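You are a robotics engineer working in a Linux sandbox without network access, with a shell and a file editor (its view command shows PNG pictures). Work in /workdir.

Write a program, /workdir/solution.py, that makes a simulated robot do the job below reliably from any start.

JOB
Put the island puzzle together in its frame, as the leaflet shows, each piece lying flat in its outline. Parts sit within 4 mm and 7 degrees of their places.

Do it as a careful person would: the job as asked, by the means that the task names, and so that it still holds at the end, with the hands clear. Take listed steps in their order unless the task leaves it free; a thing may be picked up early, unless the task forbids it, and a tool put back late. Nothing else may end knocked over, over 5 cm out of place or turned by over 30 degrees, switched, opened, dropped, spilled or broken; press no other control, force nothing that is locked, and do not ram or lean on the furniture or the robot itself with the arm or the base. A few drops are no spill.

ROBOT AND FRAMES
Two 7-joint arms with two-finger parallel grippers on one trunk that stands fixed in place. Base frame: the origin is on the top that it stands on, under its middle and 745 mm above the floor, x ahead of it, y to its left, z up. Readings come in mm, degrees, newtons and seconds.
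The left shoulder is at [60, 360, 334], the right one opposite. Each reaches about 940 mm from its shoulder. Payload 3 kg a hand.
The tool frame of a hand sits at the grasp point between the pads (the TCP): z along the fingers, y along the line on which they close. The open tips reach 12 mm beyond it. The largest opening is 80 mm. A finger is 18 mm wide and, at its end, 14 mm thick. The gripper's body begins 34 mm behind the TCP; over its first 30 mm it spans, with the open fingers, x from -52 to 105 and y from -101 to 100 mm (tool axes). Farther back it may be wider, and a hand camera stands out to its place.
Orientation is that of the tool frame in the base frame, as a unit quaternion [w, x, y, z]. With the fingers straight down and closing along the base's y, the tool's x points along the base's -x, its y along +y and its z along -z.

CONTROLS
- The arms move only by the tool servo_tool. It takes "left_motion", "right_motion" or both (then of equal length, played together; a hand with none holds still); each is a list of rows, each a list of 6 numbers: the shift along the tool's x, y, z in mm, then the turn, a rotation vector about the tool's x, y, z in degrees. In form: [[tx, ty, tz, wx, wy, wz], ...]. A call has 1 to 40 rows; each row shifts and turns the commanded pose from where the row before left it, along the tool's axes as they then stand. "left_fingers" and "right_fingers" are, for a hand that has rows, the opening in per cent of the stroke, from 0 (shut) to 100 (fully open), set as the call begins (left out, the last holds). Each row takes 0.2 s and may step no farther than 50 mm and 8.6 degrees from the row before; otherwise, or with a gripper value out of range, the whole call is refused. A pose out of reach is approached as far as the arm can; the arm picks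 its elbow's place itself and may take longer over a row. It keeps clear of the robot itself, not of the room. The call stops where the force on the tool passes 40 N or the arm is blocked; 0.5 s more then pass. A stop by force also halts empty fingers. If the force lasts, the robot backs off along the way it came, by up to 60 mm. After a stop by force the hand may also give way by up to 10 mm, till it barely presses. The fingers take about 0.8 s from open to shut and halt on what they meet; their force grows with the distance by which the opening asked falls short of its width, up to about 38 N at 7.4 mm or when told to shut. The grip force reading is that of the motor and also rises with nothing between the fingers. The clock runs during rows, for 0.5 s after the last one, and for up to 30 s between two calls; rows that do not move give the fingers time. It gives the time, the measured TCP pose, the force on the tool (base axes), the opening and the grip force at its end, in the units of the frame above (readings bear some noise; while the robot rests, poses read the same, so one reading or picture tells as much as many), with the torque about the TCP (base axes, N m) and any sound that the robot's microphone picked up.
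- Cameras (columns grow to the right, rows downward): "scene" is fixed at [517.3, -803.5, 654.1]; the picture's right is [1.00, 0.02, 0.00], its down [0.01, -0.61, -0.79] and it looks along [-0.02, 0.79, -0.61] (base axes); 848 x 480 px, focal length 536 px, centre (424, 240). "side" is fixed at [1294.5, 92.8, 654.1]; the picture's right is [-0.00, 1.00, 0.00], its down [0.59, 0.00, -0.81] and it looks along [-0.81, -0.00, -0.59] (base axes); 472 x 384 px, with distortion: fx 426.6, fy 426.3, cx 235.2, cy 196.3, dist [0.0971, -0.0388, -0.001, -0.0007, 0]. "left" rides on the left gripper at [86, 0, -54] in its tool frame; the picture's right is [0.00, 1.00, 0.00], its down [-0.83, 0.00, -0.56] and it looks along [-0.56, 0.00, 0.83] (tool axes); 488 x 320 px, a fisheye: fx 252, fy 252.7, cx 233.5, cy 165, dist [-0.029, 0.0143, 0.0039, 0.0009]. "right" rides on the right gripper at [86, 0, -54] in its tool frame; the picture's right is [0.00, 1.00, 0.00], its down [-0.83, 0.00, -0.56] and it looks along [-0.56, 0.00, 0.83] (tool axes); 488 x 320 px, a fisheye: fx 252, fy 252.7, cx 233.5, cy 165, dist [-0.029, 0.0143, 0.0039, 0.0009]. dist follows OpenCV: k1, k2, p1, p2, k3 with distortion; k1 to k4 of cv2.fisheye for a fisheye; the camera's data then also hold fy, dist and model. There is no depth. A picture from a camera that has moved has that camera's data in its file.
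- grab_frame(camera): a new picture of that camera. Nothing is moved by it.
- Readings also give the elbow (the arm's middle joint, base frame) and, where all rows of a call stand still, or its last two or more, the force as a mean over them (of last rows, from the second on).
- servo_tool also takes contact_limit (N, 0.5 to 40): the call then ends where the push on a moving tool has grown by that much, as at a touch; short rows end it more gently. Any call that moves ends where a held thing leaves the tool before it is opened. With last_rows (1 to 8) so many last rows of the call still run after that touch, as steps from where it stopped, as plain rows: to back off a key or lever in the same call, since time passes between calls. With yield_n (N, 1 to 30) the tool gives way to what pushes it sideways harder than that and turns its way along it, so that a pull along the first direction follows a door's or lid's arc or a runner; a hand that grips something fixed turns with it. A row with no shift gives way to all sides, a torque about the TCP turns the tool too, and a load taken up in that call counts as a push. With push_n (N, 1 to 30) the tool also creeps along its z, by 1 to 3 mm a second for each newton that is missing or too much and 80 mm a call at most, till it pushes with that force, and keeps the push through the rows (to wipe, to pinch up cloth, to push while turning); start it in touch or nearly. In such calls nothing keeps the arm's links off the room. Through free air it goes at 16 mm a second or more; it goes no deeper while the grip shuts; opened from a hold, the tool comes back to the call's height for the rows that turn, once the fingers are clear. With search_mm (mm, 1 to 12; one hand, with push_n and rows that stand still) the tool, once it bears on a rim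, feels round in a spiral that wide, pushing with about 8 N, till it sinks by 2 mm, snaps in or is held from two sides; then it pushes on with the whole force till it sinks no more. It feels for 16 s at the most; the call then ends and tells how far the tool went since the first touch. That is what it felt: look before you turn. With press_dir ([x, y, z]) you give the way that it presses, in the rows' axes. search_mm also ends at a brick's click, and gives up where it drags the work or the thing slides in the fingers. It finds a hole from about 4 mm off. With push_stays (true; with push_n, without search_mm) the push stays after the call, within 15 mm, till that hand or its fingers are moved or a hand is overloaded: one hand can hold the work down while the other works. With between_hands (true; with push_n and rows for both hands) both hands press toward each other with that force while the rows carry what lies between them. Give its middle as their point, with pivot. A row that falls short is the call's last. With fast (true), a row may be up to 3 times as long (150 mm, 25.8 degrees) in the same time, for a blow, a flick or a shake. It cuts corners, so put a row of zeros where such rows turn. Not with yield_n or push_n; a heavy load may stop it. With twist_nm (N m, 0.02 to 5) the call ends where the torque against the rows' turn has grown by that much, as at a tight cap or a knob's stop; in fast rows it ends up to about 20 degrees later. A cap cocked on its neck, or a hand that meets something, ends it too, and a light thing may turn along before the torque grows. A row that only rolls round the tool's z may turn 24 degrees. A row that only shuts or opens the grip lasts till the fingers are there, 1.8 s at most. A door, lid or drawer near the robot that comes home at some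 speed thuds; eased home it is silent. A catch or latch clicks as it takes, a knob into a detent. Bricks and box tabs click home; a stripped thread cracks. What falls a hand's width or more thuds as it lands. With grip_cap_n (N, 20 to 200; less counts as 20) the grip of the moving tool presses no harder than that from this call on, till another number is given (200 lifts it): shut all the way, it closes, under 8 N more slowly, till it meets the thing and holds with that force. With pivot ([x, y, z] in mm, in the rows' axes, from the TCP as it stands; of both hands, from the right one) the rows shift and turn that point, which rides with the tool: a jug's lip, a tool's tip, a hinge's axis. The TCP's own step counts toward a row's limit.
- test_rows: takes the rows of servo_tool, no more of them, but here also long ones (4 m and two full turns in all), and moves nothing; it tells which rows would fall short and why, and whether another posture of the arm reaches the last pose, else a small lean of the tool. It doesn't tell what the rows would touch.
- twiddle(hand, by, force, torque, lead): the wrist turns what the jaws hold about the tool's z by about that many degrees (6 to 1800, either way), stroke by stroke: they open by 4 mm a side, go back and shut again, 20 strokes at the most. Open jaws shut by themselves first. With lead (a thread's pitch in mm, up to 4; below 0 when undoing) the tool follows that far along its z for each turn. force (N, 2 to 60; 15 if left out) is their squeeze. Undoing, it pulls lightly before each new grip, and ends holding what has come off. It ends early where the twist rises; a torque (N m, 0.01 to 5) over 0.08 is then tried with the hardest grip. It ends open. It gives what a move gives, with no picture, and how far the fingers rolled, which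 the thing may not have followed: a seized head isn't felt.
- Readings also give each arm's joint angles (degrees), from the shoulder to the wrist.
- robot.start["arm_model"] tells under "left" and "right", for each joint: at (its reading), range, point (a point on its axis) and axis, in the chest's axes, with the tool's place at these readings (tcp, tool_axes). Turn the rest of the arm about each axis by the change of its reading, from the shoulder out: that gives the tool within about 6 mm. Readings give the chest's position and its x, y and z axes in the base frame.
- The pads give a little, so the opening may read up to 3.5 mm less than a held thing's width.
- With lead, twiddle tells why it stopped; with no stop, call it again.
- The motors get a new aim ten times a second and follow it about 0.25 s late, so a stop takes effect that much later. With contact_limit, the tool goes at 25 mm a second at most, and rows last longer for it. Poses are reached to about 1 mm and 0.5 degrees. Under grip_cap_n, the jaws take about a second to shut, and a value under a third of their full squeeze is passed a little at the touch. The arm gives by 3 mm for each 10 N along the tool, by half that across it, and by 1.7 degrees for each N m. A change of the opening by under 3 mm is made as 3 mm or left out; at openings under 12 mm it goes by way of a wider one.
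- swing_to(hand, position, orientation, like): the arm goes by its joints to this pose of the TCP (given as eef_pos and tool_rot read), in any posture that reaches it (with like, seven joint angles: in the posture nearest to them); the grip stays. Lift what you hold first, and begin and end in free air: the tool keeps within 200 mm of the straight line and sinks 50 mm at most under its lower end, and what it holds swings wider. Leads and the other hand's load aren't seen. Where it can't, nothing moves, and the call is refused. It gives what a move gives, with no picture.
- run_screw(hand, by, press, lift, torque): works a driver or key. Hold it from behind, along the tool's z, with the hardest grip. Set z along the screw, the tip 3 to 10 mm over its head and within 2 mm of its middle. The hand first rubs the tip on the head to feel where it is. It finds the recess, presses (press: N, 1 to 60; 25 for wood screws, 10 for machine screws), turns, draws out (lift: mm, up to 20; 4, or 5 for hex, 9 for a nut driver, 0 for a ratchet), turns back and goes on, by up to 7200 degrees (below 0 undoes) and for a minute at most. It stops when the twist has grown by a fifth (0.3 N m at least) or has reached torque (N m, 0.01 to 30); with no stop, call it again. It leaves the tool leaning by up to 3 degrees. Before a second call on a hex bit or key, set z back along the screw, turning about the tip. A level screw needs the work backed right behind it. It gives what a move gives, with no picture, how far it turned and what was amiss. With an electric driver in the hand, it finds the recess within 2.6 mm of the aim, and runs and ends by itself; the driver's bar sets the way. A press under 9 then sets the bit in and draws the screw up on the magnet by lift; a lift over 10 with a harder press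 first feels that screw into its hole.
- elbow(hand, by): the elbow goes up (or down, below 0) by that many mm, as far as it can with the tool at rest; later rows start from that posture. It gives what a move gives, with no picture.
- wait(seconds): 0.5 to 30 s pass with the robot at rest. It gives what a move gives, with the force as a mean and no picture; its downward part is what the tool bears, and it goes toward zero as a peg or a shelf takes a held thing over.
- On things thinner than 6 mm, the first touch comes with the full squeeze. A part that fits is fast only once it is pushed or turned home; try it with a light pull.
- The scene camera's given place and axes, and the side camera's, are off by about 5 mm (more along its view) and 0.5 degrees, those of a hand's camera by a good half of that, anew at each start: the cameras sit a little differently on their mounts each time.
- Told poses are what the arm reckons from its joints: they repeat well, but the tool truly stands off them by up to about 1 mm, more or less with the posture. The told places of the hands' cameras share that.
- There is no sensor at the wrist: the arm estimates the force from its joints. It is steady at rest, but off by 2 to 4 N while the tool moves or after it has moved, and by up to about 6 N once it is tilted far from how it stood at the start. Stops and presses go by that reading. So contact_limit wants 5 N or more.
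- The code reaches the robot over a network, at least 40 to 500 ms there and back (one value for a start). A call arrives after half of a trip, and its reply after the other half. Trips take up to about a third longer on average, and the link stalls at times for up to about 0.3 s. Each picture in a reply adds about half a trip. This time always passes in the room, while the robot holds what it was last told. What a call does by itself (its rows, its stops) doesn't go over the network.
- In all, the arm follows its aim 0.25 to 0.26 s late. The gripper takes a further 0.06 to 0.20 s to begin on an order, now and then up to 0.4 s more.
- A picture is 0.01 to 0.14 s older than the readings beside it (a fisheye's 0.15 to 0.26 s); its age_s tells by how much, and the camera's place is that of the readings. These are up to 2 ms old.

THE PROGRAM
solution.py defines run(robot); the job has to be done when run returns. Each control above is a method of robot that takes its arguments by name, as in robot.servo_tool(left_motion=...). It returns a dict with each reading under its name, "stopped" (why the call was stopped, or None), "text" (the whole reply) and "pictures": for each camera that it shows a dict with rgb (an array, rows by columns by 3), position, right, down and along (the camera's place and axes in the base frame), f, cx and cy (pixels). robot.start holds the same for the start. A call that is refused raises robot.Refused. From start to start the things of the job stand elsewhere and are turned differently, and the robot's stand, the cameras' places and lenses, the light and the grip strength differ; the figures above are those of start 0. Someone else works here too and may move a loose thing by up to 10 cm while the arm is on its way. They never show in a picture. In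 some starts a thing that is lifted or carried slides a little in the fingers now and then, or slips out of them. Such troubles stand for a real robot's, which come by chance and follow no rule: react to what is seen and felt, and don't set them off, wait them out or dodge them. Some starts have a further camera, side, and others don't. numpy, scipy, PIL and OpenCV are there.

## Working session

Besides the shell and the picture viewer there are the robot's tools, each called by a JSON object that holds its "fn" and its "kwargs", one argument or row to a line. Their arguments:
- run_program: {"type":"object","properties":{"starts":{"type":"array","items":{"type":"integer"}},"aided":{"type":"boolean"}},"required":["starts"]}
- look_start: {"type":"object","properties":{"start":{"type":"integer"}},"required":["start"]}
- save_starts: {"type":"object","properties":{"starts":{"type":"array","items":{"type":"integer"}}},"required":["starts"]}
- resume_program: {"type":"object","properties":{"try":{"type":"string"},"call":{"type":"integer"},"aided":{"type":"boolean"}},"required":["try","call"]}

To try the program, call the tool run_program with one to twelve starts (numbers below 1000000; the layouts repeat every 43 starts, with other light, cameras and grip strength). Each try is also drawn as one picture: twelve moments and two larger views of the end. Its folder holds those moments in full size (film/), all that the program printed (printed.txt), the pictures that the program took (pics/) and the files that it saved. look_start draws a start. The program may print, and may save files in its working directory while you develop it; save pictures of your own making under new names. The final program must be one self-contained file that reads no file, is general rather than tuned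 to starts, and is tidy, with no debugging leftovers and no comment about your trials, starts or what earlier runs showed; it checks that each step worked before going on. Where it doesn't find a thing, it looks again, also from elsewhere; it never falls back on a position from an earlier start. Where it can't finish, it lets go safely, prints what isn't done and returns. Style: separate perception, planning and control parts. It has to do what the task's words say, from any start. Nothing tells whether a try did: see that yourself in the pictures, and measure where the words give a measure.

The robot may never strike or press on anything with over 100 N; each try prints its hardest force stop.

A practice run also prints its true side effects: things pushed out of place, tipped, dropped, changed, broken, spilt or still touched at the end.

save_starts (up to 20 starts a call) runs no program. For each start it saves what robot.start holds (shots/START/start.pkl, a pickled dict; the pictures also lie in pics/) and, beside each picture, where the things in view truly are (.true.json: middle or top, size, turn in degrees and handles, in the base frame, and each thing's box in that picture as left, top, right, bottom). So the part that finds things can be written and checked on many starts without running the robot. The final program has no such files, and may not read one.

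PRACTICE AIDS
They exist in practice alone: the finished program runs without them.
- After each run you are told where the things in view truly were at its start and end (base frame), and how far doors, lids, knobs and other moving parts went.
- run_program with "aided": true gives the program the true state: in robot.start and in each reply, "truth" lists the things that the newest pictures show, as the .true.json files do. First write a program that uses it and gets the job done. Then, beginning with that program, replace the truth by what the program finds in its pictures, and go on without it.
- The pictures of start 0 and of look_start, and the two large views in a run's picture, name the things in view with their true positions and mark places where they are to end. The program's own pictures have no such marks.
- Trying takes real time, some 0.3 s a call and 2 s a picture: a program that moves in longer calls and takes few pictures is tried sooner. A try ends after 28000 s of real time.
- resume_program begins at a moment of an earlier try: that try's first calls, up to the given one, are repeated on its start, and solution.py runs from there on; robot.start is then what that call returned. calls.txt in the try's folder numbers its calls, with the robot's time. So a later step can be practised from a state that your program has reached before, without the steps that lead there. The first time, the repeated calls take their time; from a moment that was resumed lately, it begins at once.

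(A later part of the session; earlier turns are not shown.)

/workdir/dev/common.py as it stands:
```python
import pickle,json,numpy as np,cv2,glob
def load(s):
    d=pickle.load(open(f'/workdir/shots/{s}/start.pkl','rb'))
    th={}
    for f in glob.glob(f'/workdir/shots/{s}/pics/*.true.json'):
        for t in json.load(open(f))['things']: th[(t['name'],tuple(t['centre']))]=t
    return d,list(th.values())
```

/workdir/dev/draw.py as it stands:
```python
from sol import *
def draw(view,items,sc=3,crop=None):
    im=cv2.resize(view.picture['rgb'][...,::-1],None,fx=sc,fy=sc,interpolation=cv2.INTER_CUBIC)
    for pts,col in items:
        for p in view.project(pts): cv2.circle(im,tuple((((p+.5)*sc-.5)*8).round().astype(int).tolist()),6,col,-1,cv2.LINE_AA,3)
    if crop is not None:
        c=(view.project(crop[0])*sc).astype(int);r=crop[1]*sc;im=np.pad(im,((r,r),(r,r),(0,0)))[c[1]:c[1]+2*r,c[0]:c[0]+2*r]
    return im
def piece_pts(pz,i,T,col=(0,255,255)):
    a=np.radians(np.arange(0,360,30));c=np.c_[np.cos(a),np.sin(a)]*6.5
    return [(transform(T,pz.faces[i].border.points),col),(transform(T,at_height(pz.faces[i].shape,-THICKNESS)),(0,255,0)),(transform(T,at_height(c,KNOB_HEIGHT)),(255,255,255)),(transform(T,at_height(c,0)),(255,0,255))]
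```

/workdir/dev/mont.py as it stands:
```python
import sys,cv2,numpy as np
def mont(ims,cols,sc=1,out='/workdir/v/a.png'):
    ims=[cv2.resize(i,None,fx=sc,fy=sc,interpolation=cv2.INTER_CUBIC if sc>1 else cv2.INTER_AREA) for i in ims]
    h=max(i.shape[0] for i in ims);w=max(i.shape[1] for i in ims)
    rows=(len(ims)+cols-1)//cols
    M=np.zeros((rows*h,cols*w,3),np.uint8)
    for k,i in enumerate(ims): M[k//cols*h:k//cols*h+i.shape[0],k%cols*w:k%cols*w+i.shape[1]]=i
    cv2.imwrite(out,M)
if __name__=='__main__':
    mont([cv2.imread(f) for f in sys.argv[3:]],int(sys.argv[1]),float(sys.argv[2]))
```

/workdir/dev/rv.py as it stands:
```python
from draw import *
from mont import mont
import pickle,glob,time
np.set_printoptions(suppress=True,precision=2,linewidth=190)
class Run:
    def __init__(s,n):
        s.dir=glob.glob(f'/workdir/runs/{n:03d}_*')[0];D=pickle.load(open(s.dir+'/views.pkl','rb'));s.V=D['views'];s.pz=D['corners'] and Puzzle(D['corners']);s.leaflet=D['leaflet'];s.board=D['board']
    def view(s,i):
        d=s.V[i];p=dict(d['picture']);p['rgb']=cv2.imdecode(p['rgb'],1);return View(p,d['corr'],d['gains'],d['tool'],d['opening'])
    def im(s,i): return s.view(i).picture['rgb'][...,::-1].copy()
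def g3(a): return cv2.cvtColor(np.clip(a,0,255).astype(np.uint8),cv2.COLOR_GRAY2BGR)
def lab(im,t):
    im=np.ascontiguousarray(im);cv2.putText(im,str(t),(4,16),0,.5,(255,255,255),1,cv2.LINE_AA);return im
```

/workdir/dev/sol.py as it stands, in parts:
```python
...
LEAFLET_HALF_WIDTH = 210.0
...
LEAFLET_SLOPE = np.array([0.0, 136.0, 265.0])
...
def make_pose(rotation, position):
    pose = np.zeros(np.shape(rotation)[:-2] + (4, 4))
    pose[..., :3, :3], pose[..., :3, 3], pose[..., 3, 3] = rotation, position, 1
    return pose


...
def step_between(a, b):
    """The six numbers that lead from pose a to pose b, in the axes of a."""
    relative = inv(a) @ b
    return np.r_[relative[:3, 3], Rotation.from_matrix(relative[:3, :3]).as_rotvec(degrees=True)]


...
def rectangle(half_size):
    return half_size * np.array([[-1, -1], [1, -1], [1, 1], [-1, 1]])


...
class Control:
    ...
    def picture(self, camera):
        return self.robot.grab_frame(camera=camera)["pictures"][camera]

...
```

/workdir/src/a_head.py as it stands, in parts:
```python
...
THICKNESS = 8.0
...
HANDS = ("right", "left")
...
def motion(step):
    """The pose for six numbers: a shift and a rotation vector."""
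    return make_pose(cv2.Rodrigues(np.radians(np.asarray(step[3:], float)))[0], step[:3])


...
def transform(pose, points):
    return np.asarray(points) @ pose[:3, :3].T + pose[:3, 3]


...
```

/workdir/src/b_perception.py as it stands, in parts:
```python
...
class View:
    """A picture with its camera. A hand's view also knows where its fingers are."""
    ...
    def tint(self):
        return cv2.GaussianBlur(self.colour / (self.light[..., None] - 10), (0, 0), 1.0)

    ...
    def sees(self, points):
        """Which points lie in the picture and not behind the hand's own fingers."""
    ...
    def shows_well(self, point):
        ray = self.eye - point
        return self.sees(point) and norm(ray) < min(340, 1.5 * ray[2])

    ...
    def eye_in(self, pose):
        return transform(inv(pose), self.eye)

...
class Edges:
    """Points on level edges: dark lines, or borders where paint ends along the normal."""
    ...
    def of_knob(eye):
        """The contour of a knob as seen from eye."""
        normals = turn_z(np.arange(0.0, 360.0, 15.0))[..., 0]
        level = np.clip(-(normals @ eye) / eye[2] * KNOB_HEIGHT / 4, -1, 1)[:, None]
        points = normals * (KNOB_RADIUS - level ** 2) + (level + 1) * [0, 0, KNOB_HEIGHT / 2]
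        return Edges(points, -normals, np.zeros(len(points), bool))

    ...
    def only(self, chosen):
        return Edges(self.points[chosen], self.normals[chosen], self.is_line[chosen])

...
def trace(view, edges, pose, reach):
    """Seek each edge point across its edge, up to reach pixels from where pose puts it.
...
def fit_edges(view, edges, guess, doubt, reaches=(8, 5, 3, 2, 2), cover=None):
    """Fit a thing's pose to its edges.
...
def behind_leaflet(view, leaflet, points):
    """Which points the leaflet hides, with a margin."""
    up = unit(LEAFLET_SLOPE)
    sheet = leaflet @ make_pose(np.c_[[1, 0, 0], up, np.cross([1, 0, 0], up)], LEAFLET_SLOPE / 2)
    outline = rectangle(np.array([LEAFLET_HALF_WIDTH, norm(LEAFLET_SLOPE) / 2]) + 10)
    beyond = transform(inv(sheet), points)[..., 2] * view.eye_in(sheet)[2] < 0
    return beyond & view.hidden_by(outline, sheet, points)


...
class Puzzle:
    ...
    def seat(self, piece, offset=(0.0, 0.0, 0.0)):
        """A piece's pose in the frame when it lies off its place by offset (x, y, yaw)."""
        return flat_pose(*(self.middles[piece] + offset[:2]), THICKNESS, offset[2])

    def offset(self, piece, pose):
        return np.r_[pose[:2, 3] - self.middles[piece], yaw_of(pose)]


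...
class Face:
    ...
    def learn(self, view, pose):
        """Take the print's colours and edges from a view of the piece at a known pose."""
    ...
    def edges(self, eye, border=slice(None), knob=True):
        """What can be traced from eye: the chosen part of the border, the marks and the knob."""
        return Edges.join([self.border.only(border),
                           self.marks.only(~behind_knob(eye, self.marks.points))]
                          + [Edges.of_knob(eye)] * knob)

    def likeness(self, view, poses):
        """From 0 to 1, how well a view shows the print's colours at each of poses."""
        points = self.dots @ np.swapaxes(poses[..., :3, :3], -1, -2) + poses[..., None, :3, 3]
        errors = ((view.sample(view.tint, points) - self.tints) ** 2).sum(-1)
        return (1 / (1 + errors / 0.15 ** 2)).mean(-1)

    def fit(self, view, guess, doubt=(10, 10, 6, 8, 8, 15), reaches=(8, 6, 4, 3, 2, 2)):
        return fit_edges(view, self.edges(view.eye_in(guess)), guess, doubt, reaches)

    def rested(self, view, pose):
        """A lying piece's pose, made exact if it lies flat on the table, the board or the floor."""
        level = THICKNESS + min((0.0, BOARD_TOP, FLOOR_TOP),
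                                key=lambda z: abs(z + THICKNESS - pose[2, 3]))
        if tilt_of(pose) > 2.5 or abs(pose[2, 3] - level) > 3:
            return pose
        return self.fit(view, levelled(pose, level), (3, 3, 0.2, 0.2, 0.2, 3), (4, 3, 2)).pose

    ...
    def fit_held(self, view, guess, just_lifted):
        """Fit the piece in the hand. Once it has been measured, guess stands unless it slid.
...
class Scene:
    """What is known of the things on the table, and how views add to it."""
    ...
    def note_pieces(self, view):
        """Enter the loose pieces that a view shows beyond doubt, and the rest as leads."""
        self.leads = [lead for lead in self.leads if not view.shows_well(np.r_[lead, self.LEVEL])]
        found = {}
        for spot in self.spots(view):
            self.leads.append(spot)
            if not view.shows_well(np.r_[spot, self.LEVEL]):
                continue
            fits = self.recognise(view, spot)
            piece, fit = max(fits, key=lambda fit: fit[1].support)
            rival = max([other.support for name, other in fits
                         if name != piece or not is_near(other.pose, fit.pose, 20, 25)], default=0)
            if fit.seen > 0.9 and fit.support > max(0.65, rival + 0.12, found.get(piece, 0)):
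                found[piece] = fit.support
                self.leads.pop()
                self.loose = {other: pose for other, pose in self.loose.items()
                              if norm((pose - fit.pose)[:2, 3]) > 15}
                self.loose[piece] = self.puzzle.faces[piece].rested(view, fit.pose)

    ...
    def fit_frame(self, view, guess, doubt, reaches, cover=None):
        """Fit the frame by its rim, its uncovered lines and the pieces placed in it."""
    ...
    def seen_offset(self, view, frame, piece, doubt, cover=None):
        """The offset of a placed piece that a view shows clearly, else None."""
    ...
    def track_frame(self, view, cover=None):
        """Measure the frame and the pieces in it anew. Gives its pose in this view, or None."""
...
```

```bash
cd /workdir && python - <<'EOF'
s=open('src/b_perception.py').read()
s=s.replace('''    sheet = leaflet @ make_pose(np.c_[[1, 0, 0], up, np.cross([1, 0, 0], up)], LEAFLET_SLOPE / 2)
    outline = rectangle(np.array([LEAFLET_HALF_WIDTH, norm(LEAFLET_SLOPE) / 2]) + 10)
''','''    sheet = leaflet @ make_pose(np.c_[[1, 0, 0], up, np.cross([1, 0, 0], up)],
                                LEAFLET_SLOPE / 2 - [0, 20, 0])
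    outline = rectangle(np.array([LEAFLET_HALF_WIDTH, norm(LEAFLET_SLOPE) / 2]) + 15)
''')
s=s.replace("rival + 0.12","rival + 0.06")
open('src/b_perception.py','w').write(s)
EOF
cat src/[a-d]_*.py > dev/sol.py
cd dev && export OMP_NUM_THREADS=1 OPENBLAS_NUM_THREADS=1 && cat > t13.py <<'EOF'
from rv import *
import sol
R=Run(8);pz=R.pz;S=Scene();S.puzzle=pz;S.leaflet=R.leaflet;S.board=R.board;S.frame=R.V[20]['frame']
hist={p:[] for p in pz.pieces};LAST=[0]
fe=sol.fit_edges
def fe2(*a,**k): LAST[0]=fe(*a,**k);return LAST[0]
sol.fit_edges=fe2
def tr(j,cover=None):
    v=R.view(j);f=S.track_frame(v,cover)
    k=S.fit_frame(v,f,(.1,)*6,(2,),cover)
    for q in S.placed:
        if v.shows_well((f@pz.seat(q))[:3,3]):
            o=S.seen_offset(v,f,q,2,cover)
            if LAST[0].seen>.6: hist[q].append(np.r_[pz.offset(q,inv(f)@LAST[0].pose),LAST[0].support,pz.faces[q].likeness(v,LAST[0].pose) if LAST[0].seen==1 else np.nan])
    return round(k.support,2)
for i,d in enumerate(R.V):
    if 'held' in d and not d['held'][2]:
        p,grip,_=d['held'];face=pz.faces[p];v=R.view(i-1);face.learn(v,face.rested(v,face.fit(v,d['loose'][p]).pose))
        out=[]
        for j in range(i,i+3):
            v=R.view(j);g=v.tool@inv(grip);k=face.fit_held(v,g,j==i);grip=inv(k.pose)@v.tool
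            out.append(f"{step_between(g,k.pose) if norm(step_between(g,k.pose))>.2 else ''} {k.support:.2f}")
            if j>i: out.append(f"F{tr(j,(face.shape,k.pose))}")
        S.placed[p]=np.zeros(3);out.append(f"F{tr(i+3)}")
        print(p,*out)
print(tr(157),tr(158))
for p in pz.pieces:
    h=np.array(hist[p]);print(p,len(h),h[:,:4].mean(0),h[:,:4].std(0),h[:,3].min().round(2),np.nanmin(h[:,4]).round(2),h[-2],h[-1])
EOF
time python t13.py
```

```text
1 [ 0.11 -0.37 -0.06  0.24 -0.07  0.14] 0.93  0.96 F0.97  0.98 F0.99 F0.89
2 [ 0.22  0.23 -0.05  0.16  0.2   0.18] 0.95  0.97 F0.87  0.98 F0.85 F0.83
0 [ 0.56 -0.16  0.05  0.17  0.46  0.04] 0.89  0.77 F0.88  0.77 F0.87 F0.85
4 [ 0.4   0.17  0.35 -0.06  0.1  -0.06] 0.86  0.82 F0.93  0.86 F0.92 F0.9
8 [0.16 0.37 0.15 0.48 0.38 0.05] 0.95  0.98 F0.86  0.97 F0.83 F0.83
11 [ 0.46 -0.15  0.07  0.76  0.22 -0.37] 0.92  0.98 F0.87 [-0.01 -0.23  0.53 -2.69 -8.49  2.97] 0.99 F0.93 F0.86
12 [ 0.05 -0.14  0.   -0.15 -0.29 -0.27] 0.83 [-0.85  0.   -3.9  -0.01 -0.22 -0.06] 0.99 F0.94  0.99 F0.96 F0.87
10  0.96  0.94 F0.89  0.92 F0.94 F0.78
5 [ 0.51  0.14  0.08 -0.34 -0.86 -0.06] 0.84  0.96 F0.79  0.97 F0.77 F0.8
7 [ 0.45  0.01  0.14 -0.21 -0.32 -0.3 ] 0.95 [-0.54 -0.77 -0.93 -1.32 -0.21  0.25] 0.95 F0.83  0.94 F0.81 F0.83
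9 [ 0.13 -0.01  0.06 -0.38 -0.12 -0.01] 0.89  0.83 F0.79  0.83 F0.77 F0.84
3 [ 0.11 -0.39 -0.03  0.   -0.39  0.13] 0.88  0.70 F0.8  0.66 F0.84 F0.85
6 [ 0.28 -0.02  0.11  0.12 -0.06 -0.09] 0.89  0.86 F0.81  0.88 F0.81 F0.82
0.83 0.83
0 10 [-0.17  0.35  0.47  0.72] [0.08 0.14 0.21 0.04] 0.66 0.78 [-0.08  0.67  0.15  0.69  0.83] [-0.12  0.54  0.25  0.7   0.84]
1 24 [-0.08  0.13 -0.03  0.74] [0.14 0.12 0.16 0.09] 0.54 0.68 [-0.24  0.01 -0.06  0.78  0.87] [-0.13 -0.01 -0.1   0.78  0.87]
2 22 [-0.32 -0.03 -0.19  0.79] [0.11 0.31 0.2  0.12] 0.56 0.68 [-0.34 -0.06 -0.2   0.83  0.84] [-0.21  0.21 -0.09  0.8   0.85]
3 6 [-0.8   1.55 -0.19  0.78] [0.05 0.14 0.18 0.02] 0.76 0.89 [-0.82  1.38 -0.35  0.8   0.92] [-0.82  1.39 -0.4   0.76  0.91]
4 14 [-0.98  0.57  0.11  0.82] [0.48 0.13 0.17 0.1 ] 0.62 0.86 [-1.69  0.41  0.05  0.81  0.92] [-1.64  0.34 -0.21  0.77  0.94]
5 15 [-0.33  0.11  0.18  0.7 ] [0.18 0.16 0.11 0.07] 0.6 0.81 [-0.43  0.1   0.24  0.74  0.86] [-0.12  0.43  0.25  0.86  0.86]
6 3 [-2.27  0.35  0.43  0.82] [0.09 0.04 0.1  0.04] 0.77 0.92 [-2.3   0.36  0.4   0.82  0.92] [-2.36  0.3   0.57  0.77  0.92]
7 12 [ 0.96  0.23 -0.42  0.8 ] [0.14 0.09 0.24 0.09] 0.61 0.82 [ 1.14  0.21 -0.48  0.84  0.93] [0.83 0.38 0.12 0.84 0.93]
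8 4 [-2.06  0.   -0.16  0.8 ] [0.13 0.08 0.27 0.1 ] 0.63 0.93 [-2.02  0.13 -0.55  0.82  0.93] [-1.88 -0.07 -0.05  0.83  0.93]
9 6 [-0.23 -0.97  0.65  0.79] [0.05 0.1  0.24 0.02] 0.77 0.84 [-0.14 -0.92  0.78  0.78  0.92] [-0.28 -0.92  0.81  0.77  0.91]
10 11 [-0.28 -0.59 -0.02  0.77] [0.29 0.28 0.06 0.06] 0.68 0.56 [-0.02 -0.91 -0.12  0.76  0.88] [-0.08 -0.83  0.06  0.79  0.87]
11 3 [0.17 0.05 0.02 0.77] [0.09 0.15 0.23 0.03] 0.74 0.72 [0.29 0.13 0.26 0.76 0.72] [0.17 0.17 0.08 0.82 0.73]
12 8 [ 0.26 -0.93 -0.02  0.76] [0.13 0.11 0.3  0.06] 0.63 0.57 [ 0.28 -0.72 -0.13  0.8   0.76] [ 0.26 -0.91 -0.04  0.81  0.76]
real	0m8.531s
user	0m8.417s
sys	0m0.287s
```

```bash
cd /workdir/dev && export OMP_NUM_THREADS=1 OPENBLAS_NUM_THREADS=1 && cat > t14.py <<'EOF'
from rv import *
R=Run(8);pz=R.pz;ims=[]
for i,d in enumerate(R.V):
    if 'held' in d and not d['held'][2] and d['held'][0] in (11,12,7):
        p,grip,_=d['held'];face=pz.faces[p];v=R.view(i-1);face.learn(v,face.rested(v,face.fit(v,d['loose'][p]).pose))
        for j in range(i,i+3):
            v=R.view(j);g=v.tool@inv(grip);k=face.fit_held(v,g,j==i)
            if j==i: grip=inv(k.pose)@v.tool;g=k.pose
            e=face.edges(v.eye_in(g),knob=False).points
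            ims.append(lab(draw(v,[(transform(g,e),(0,0,255))],2)[340:640,260:680],(p,j)))
mont(ims,3)
EOF
python t14.py
```

```text
(no output)
```

View /workdir/v/a.png

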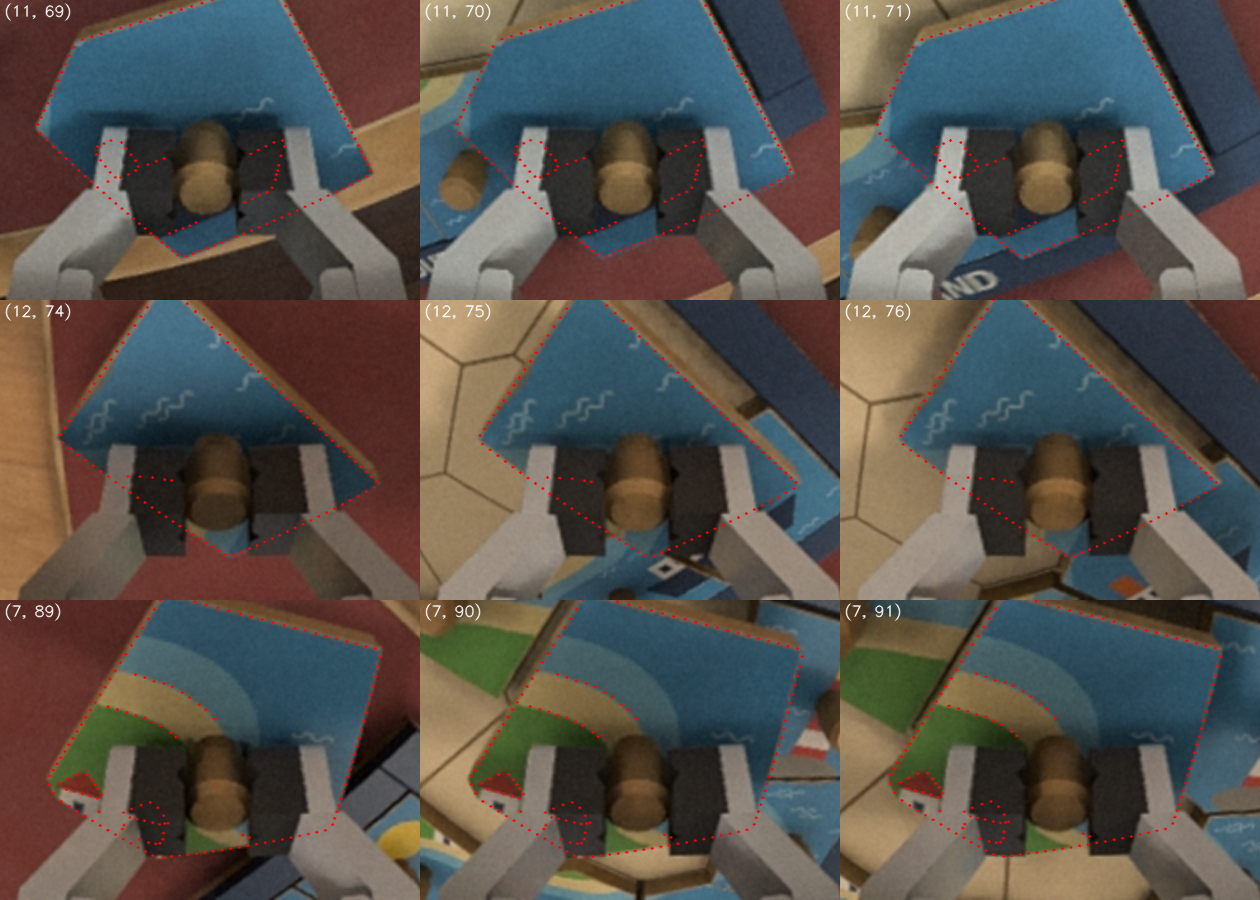

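```bash
cd /workdir/dev && export OMP_NUM_THREADS=1 OPENBLAS_NUM_THREADS=1 && cat > t14.py <<'EOF'
from rv import *
R=Run(8);pz=R.pz;ims=[]
for i,d in enumerate(R.V):
    if 'held' in d and not d['held'][2]:
        p,grip,_=d['held'];face=pz.faces[p];v=R.view(i-1);face.learn(v,face.rested(v,face.fit(v,d['loose'][p]).pose))
        for j in range(i,i+3):
            v=R.view(j);g=v.tool@inv(grip);eye=v.eye_in(g);E=face.edges(eye)
            if j==i: k=fit_edges(v,E,g,(1,1,.3,1,1,4));grip=inv(k.pose)@v.tool;g=k.pose
            walled = ((eye - face.border.points) * face.border.normals).sum(1) * THICKNESS > eye[2]
            e=face.edges(eye,walled,False);e=e.only(v.sees(transform(g,e.points)))
            o=np.nan_to_num(abs(trace(v,e,g,4)[2]),nan=4)
            kn=Edges.of_knob(eye);kn=kn.only(v.sees(transform(g,kn.points)));ko=trace(v,kn,g,4)[2]
            s=fit_edges(v,E,g,(.01,)*6,(2,));k=fit_edges(v,E,g,(3,3,1,5,5,8),(8,5,3,2,2))
            print(p,j,len(o),np.percentile(o,[50,70,85]),'knob',len(ko),np.nanmedian(ko).round(1),f'{s.support:.2f} {k.support:.2f}',step_between(g,k.pose))
EOF
python t14.py
```

```text
1 44 39 [0.11 0.2  0.3 ] knob 17 0.0 0.88 0.88 [-0.   -0.01 -0.04  0.06 -0.07  0.02]
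1 45 39 [0.27 0.37 0.56] knob 17 -0.1 0.62 0.88 [-0.32  0.   -0.41  0.1   1.03 -0.41]
1 46 39 [0.41 0.47 0.52] knob 17 0.2 0.68 0.90 [-0.17 -0.56 -0.88 -0.44 -0.16 -0.15]
2 49 31 [0.13 0.17 0.26] knob 18 0.0 0.94 0.94 [ 0.01 -0.   -0.03  0.05  0.02  0.03]
2 50 31 [0.71 0.78 0.87] knob 18 -0.1 0.51 0.85 [ 0.6  -0.44 -0.42  0.25 -0.53  0.13]
2 51 31 [0.14 0.19 0.24] knob 18 0.0 0.74 0.93 [ 0.51 -0.16 -0.83  0.14 -0.57  0.1 ]
0 54 59 [0.16 0.3  0.48] knob 18 -0.0 0.84 0.84 [ 0.01 -0.01 -0.02 -0.01  0.15 -0.03]
0 55 59 [0.83 1.11 1.35] knob 18 -0.0 0.40 0.69 [-0.36 -0.86 -0.91 -0.77  0.67 -0.34]
0 56 59 [0.76 0.87 1.2 ] knob 18 -0.2 0.42 0.70 [-0.27 -0.57 -0.93  0.52  0.54 -0.1 ]
4 59 64 [0.26 0.33 0.54] knob 18 0.2 0.85 0.85 [ 0.02  0.05  0.13 -0.05 -0.08  0.01]
4 60 64 [0.27 0.56 1.04] knob 18 0.0 0.71 0.79 [-0.08 -0.43 -0.6  -0.84 -0.93  0.55]
4 61 64 [0.58 0.97 1.09] knob 18 -0.0 0.53 0.82 [-0.43 -0.48 -0.49 -0.23 -0.19  0.03]
8 64 23 [0.15 0.25 0.34] knob 18 -0.0 0.89 0.89 [ 0.01 -0.   -0.04  0.41  0.08  0.07]
8 65 23 [0.73 0.84 0.88] knob 18 -0.1 0.36 0.79 [ 0.89  0.29 -1.49 -1.21 -0.16 -0.34]
8 66 23 [1.09 1.19 1.32] knob 18 0.3 0.40 0.81 [ 0.8   0.13 -0.74 -0.91 -0.27 -0.25]
11 69 21 [0.21 0.3  0.33] knob 17 -0.3 0.84 0.85 [ 0.06  0.11  0.32  0.23 -0.48  0.17]
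11 70 21 [0.79 0.89 0.97] knob 17 -0.1 0.34 0.76 [-0.34 -0.8  -0.9  -1.38 -0.57  0.82]
11 71 21 [0.53 0.6  0.73] knob 17 -0.1 0.59 0.81 [-0.14 -0.42 -0.31 -0.53 -0.01  0.22]
12 74 26 [0.12 0.17 0.3 ] knob 18 -0.0 0.82 0.83 [-0.03 -0.04 -0.1  -0.13 -0.    0.04]
12 75 26 [0.34 0.44 0.5 ] knob 18 -0.1 0.50 0.75 [-0.06 -0.4  -0.83  0.25 -0.14 -0.09]
12 76 26 [0.32 0.41 0.47] knob 18 -0.2 0.64 0.84 [ 0.03 -0.21 -0.54  0.02 -0.19  0.02]
10 79 47 [0.12 0.2  0.27] knob 18 -0.5 0.85 0.85 [-0.    0.03  0.06  0.03 -0.08  0.02]
10 80 47 [0.21 0.29 0.33] knob 18 -0.2 0.54 0.78 [-0.25 -0.69 -1.4  -0.58  0.39 -0.22]
10 81 47 [0.62 0.73 0.82] knob 17 -0.2 0.56 0.77 [ 0.13 -0.5  -0.39 -0.43 -0.62  0.26]
5 84 27 [0.12 0.15 0.23] knob 18 -0.1 0.78 0.79 [ 0.15 -0.12 -0.24 -2.27 -0.55 -0.6 ]
5 85 27 [0.21 0.31 0.47] knob 18 0.1 0.59 0.83 [ 0.55 -0.36 -1.01  0.83 -0.06  0.39]
5 86 27 [0.12 0.19 0.23] knob 18 0.0 0.74 0.80 [ 0.22  0.02 -0.55  1.17  0.47  0.55]
7 89 42 [0.14 0.22 0.28] knob 18 0.2 0.91 0.91 [ 0.   -0.    0.01 -0.05 -0.07  0.01]
7 90 42 [0.55 0.79 0.93] knob 18 -0.1 0.54 0.78 [-0.14 -0.74 -1.09 -0.61  0.93  0.11]
7 91 42 [0.59 0.73 0.86] knob 18 0.0 0.50 0.80 [ 0.11 -0.61 -0.67 -0.69  0.72  0.07]
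9 143 86 [0.21 0.31 0.44] knob 18 -0.2 0.84 0.84 [ 0.    0.01  0.04 -0.08 -0.04 -0.01]
9 144 87 [0.59 0.89 1.34] knob 18 0.2 0.50 0.77 [ 0.59 -0.49 -0.44 -0.97  0.98 -0.3 ]
9 145 86 [0.5  1.   1.38] knob 18 -0.2 0.52 0.76 [ 0.5  -0.59 -0.47 -0.9   0.9   0.08]
3 148 83 [0.22 0.34 0.46] knob 18 0.1 0.87 0.86 [-0.   -0.02 -0.04 -0.04 -0.08  0.04]
3 149 83 [0.78 1.06 1.43] knob 18 -0.1 0.39 0.67 [ 0.03  0.09 -0.76  0.5  -0.09  0.12]
3 150 84 [0.78 1.06 4.  ] knob 18 -0.1 0.46 0.51 [ 0.34 -0.17  0.4  -4.29  0.14  0.25]
6 153 43 [0.18 0.26 0.32] knob 18 -0.0 0.87 0.87 [-0.02  0.    0.05 -0.02  0.01 -0.01]
6 154 43 [0.47 0.55 0.67] knob 18 0.0 0.48 0.61 [ 0.67  0.11 -1.15  0.1   0.19 -0.06]
6 155 43 [0.42 0.55 0.65] knob 18 0.2 0.47 0.61 [ 0.76  0.4  -1.19 -0.52  0.98 -0.2 ]
```

```bash
cd /workdir/dev && export OMP_NUM_THREADS=1 OPENBLAS_NUM_THREADS=1 && cat > t15.py <<'EOF'
from rv import *
R=Run(8);pz=R.pz;ims=[]
for i in (54,64,148):
    a,b=[R.im(j)[170:310,140:340] for j in (i,i+1)]
    ta,tb=[R.view(j).tint[170:310,140:340] for j in (i,i+1)]
    ims+=[a,b,g3(128+400*(tb-ta)[...,0])]
mont(ims,3,2.2)
EOF
python t15.py
```

```text
(no output)
```

View /workdir/v/a.png

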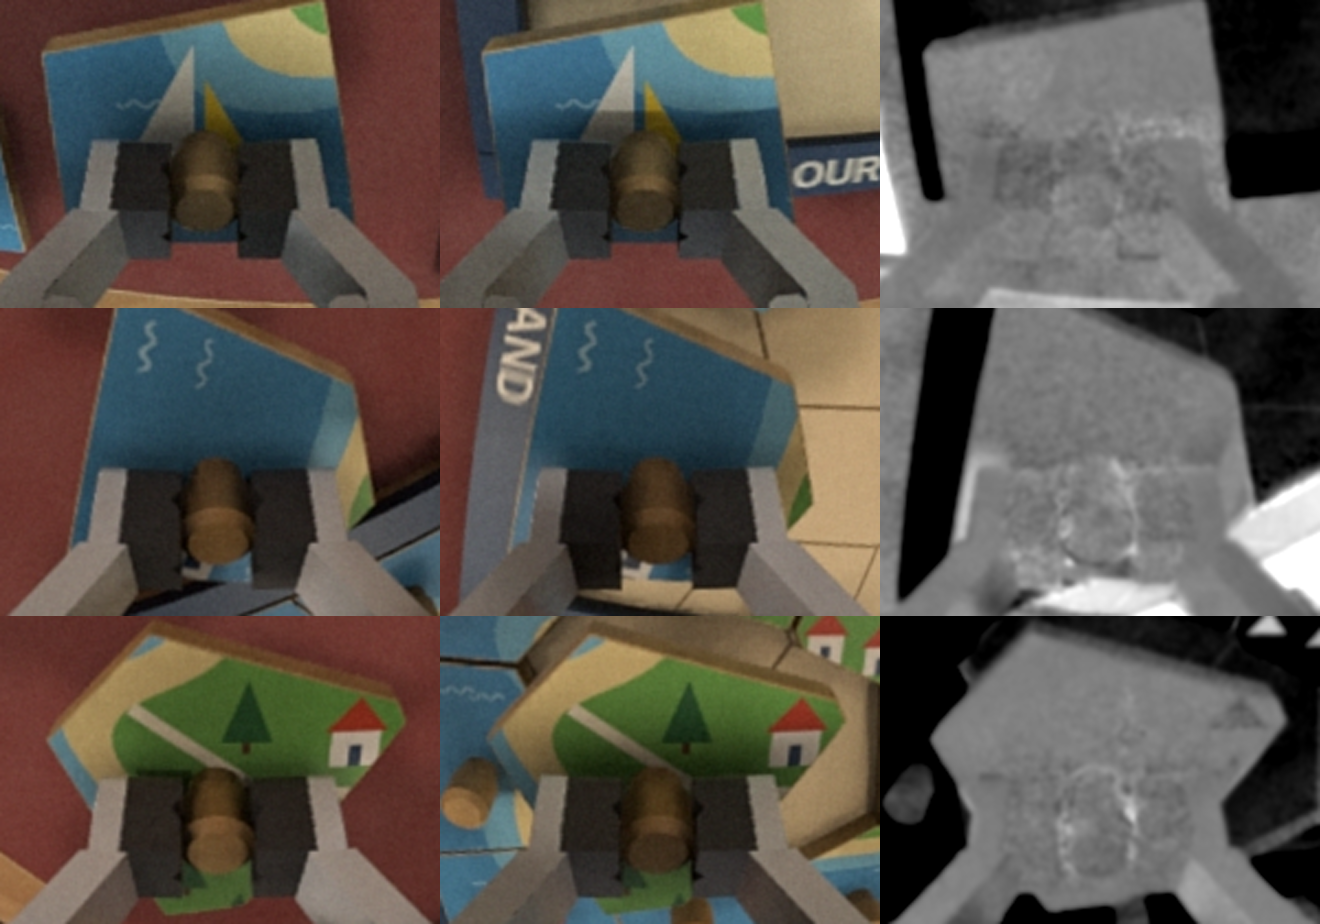

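```bash
cd /workdir/dev && export OMP_NUM_THREADS=1 OPENBLAS_NUM_THREADS=1 && cat > t15.py <<'EOF'
from rv import *
from common import load
R=Run(8)
for j in list(range(53,58))+list(range(63,68))+[147,148,149,150,151]:
    v=R.view(j);print(j,step_between(v.tool,v.told),v.picture.get('age_s'))
print({k:x for k,x in v.picture.items() if k!='rgb'})
for s in (0,1,3):
    d,_=load(s)
    for h in HANDS:
        T=make_pose(Rotation.from_quat(np.roll(d[h+'_tool_rot'],-1)).as_matrix(),d[h+'_eef_pos']);print(step_between(T,View(d['pictures'][h],np.eye(4),1).told))
EOF
python t15.py
```

```text
53 [ 86.2   -0.38 -53.21 -26.83 -26.74  87.13] 0.193
54 [ 86.18  -0.07 -53.39 -26.77 -26.81  87.08] 0.185
55 [ 86.11  -0.46 -53.64 -26.83 -26.78  87.12] 0.189
56 [ 86.23  -0.49 -53.57 -26.88 -26.75  87.1 ] 0.214
57 [ 86.49  -0.48 -53.38 -26.83 -26.8   87.06] 0.209
63 [ 87.88   0.95 -53.8  -26.8  -26.82  87.18] 0.159
64 [ 87.78   0.91 -53.94 -26.8  -26.83  87.17] 0.172
65 [ 87.76   0.65 -53.74 -26.89 -26.82  87.07] 0.184
66 [ 87.93   0.72 -54.41 -26.81 -26.8   87.17] 0.157
67 [ 87.53   0.72 -54.14 -26.79 -26.88  87.15] 0.167
147 [ 87.79   0.49 -54.31 -26.86 -26.74  87.04] 0.159
148 [ 87.46   0.42 -54.   -26.86 -26.78  87.04] 0.164
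149 [ 87.68   0.52 -53.8  -26.83 -26.75  87.09] 0.188
150 [ 87.67   0.75 -53.86 -26.82 -26.81  87.06] 0.167
151 [ 87.99   0.4  -54.21 -26.9  -26.68  87.13] 0.184
{'position': array([460.3, -66.3, 193.2]), 'right': array([0.01, 1.  , 0.  ]), 'down': array([ 0.98, -0.01,  0.21]), 'along': array([ 0.21,  0.  , -0.98]), 'f': 252.0, 'cx': 233.5, 'cy': 165.0, 'fy': 252.7, 'dist': array([-0.03,  0.01,  0.  ,  0.  ]), 'model': 'fisheye', 'age_s': 0.184}
[ 87.7    0.6  -53.9  -26.67 -26.77  86.97]
[ 86.1   -0.33 -53.4  -26.69 -26.83  87.06]
[ 87.9    0.4  -53.7  -26.85 -26.75  87.13]
[ 86.21  -0.3  -53.53 -26.88 -26.8   87.1 ]
[ 87.8    0.22 -54.   -26.88 -26.77  87.07]
[ 86.5   -0.4  -53.2  -26.84 -26.78  87.12]
```

```bash
cd /workdir/dev && export OMP_NUM_THREADS=1 OPENBLAS_NUM_THREADS=1 && python - <<'EOF'
s=open('rv.py').read()
s=s.replace("s.board=D['board']\n","""s.board=D['board']
        if n==8:
            for h in HANDS:
                I=[i for i,d in enumerate(s.V) if d['cam']==h];T=[s.view(i).told for i in I]
                M=motion(np.mean([step_between(s.V[i]['tool'],t) for i,t in zip(I,T)],0))
                for i,t in zip(I,T): s.V[i]['tool']=t@inv(M)
""")
open('rv.py','w').write(s)
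EOF
python t14.py | awk 'NR%3!=1'
```

```text
1 45 39 [0.21 0.27 0.39] knob 16 0.1 0.66 0.88 [-0.38 -0.19 -0.41  0.09  1.07 -0.33]
1 46 39 [0.22 0.27 0.32] knob 16 0.2 0.68 0.90 [-0.31 -0.47 -0.9  -0.4  -0.11 -0.15]
2 50 31 [0.15 0.21 0.3 ] knob 18 -0.1 0.72 0.86 [ 0.53 -0.33 -0.89  0.32 -0.5   0.15]
2 51 31 [0.15 0.21 0.26] knob 18 0.1 0.78 0.93 [ 0.43 -0.2  -0.67  0.04 -0.44  0.01]
0 55 59 [0.35 0.51 0.83] knob 16 -0.1 0.53 0.69 [ 0.01 -0.67 -1.09 -0.74  0.57 -0.23]
0 56 59 [0.47 0.61 0.88] knob 16 0.3 0.54 0.69 [ 0.01 -0.49 -1.14  0.61  0.59 -0.04]
4 60 64 [0.37 0.74 0.99] knob 18 0.1 0.65 0.78 [-0.32 -0.5  -0.82 -0.8  -0.85  0.41]
4 61 64 [0.36 0.55 0.78] knob 18 0.0 0.67 0.82 [-0.29 -0.43 -0.81 -0.27 -0.25 -0.01]
8 65 22 [0.63 0.74 0.81] knob 17 0.0 0.38 0.79 [ 0.82  0.32 -1.33 -1.26 -0.16 -0.43]
8 66 22 [0.61 0.72 0.81] knob 17 0.1 0.42 0.81 [ 0.75  0.27 -1.18 -0.88 -0.27 -0.25]
11 70 21 [0.45 0.56 0.68] knob 16 -0.4 0.46 0.75 [-0.31 -0.64 -0.86 -1.29 -0.41  0.66]
11 71 21 [0.44 0.58 0.64] knob 16 -0.5 0.56 0.81 [-0.27 -0.37 -0.36 -0.48  0.18  0.09]
12 75 26 [0.29 0.38 0.43] knob 18 0.0 0.57 0.75 [-0.27 -0.51 -0.68  0.26 -0.17 -0.05]
12 76 26 [0.27 0.31 0.38] knob 18 0.1 0.66 0.83 [-0.23 -0.49 -0.57 -0.02 -0.11  0.07]
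10 80 47 [0.13 0.18 0.3 ] knob 16 -0.1 0.57 0.79 [-0.28 -0.54 -1.22 -0.58  0.42 -0.17]
10 81 47 [0.18 0.31 0.39] knob 16 -0.1 0.68 0.76 [-0.04 -0.31 -0.53 -0.48 -0.64  0.29]
5 85 27 [0.16 0.24 0.36] knob 17 0.2 0.60 0.82 [ 0.67 -0.31 -0.91  0.55 -1.02  0.3 ]
5 86 27 [0.17 0.23 0.32] knob 17 0.4 0.64 0.80 [ 0.5  -0.12 -0.73  0.87 -0.57  0.36]
7 90 41 [0.18 0.28 0.35] knob 18 0.1 0.58 0.78 [ 0.28 -0.57 -1.13 -0.66  0.92  0.08]
7 91 41 [0.2  0.3  0.36] knob 18 0.2 0.61 0.79 [ 0.25 -0.54 -1.07 -0.66  0.84  0.04]
9 144 85 [0.31 0.47 0.71] knob 17 -0.0 0.67 0.78 [ 0.2  -0.44 -0.58 -1.07  0.95 -0.29]
9 145 85 [0.33 0.45 0.77] knob 17 -0.0 0.66 0.76 [ 0.27 -0.4  -0.64 -0.85  0.85 -0.03]
3 149 84 [0.39 0.57 0.96] knob 18 -0.2 0.62 0.66 [-0.01 -0.27 -0.58  0.33 -0.15  0.21]
3 150 84 [0.5  0.75 3.9 ] knob 18 0.0 0.59 0.52 [ 0.13 -0.39  0.54 -4.32  0.41  0.17]
6 154 43 [0.5  0.59 0.71] knob 16 0.1 0.48 0.60 [ 0.57  0.05 -0.96  0.22  0.27 -0.07]
6 155 43 [0.4  0.57 0.7 ] knob 16 0.1 0.50 0.61 [ 0.66  0.09 -1.3  -0.52  1.   -0.2 ]
```

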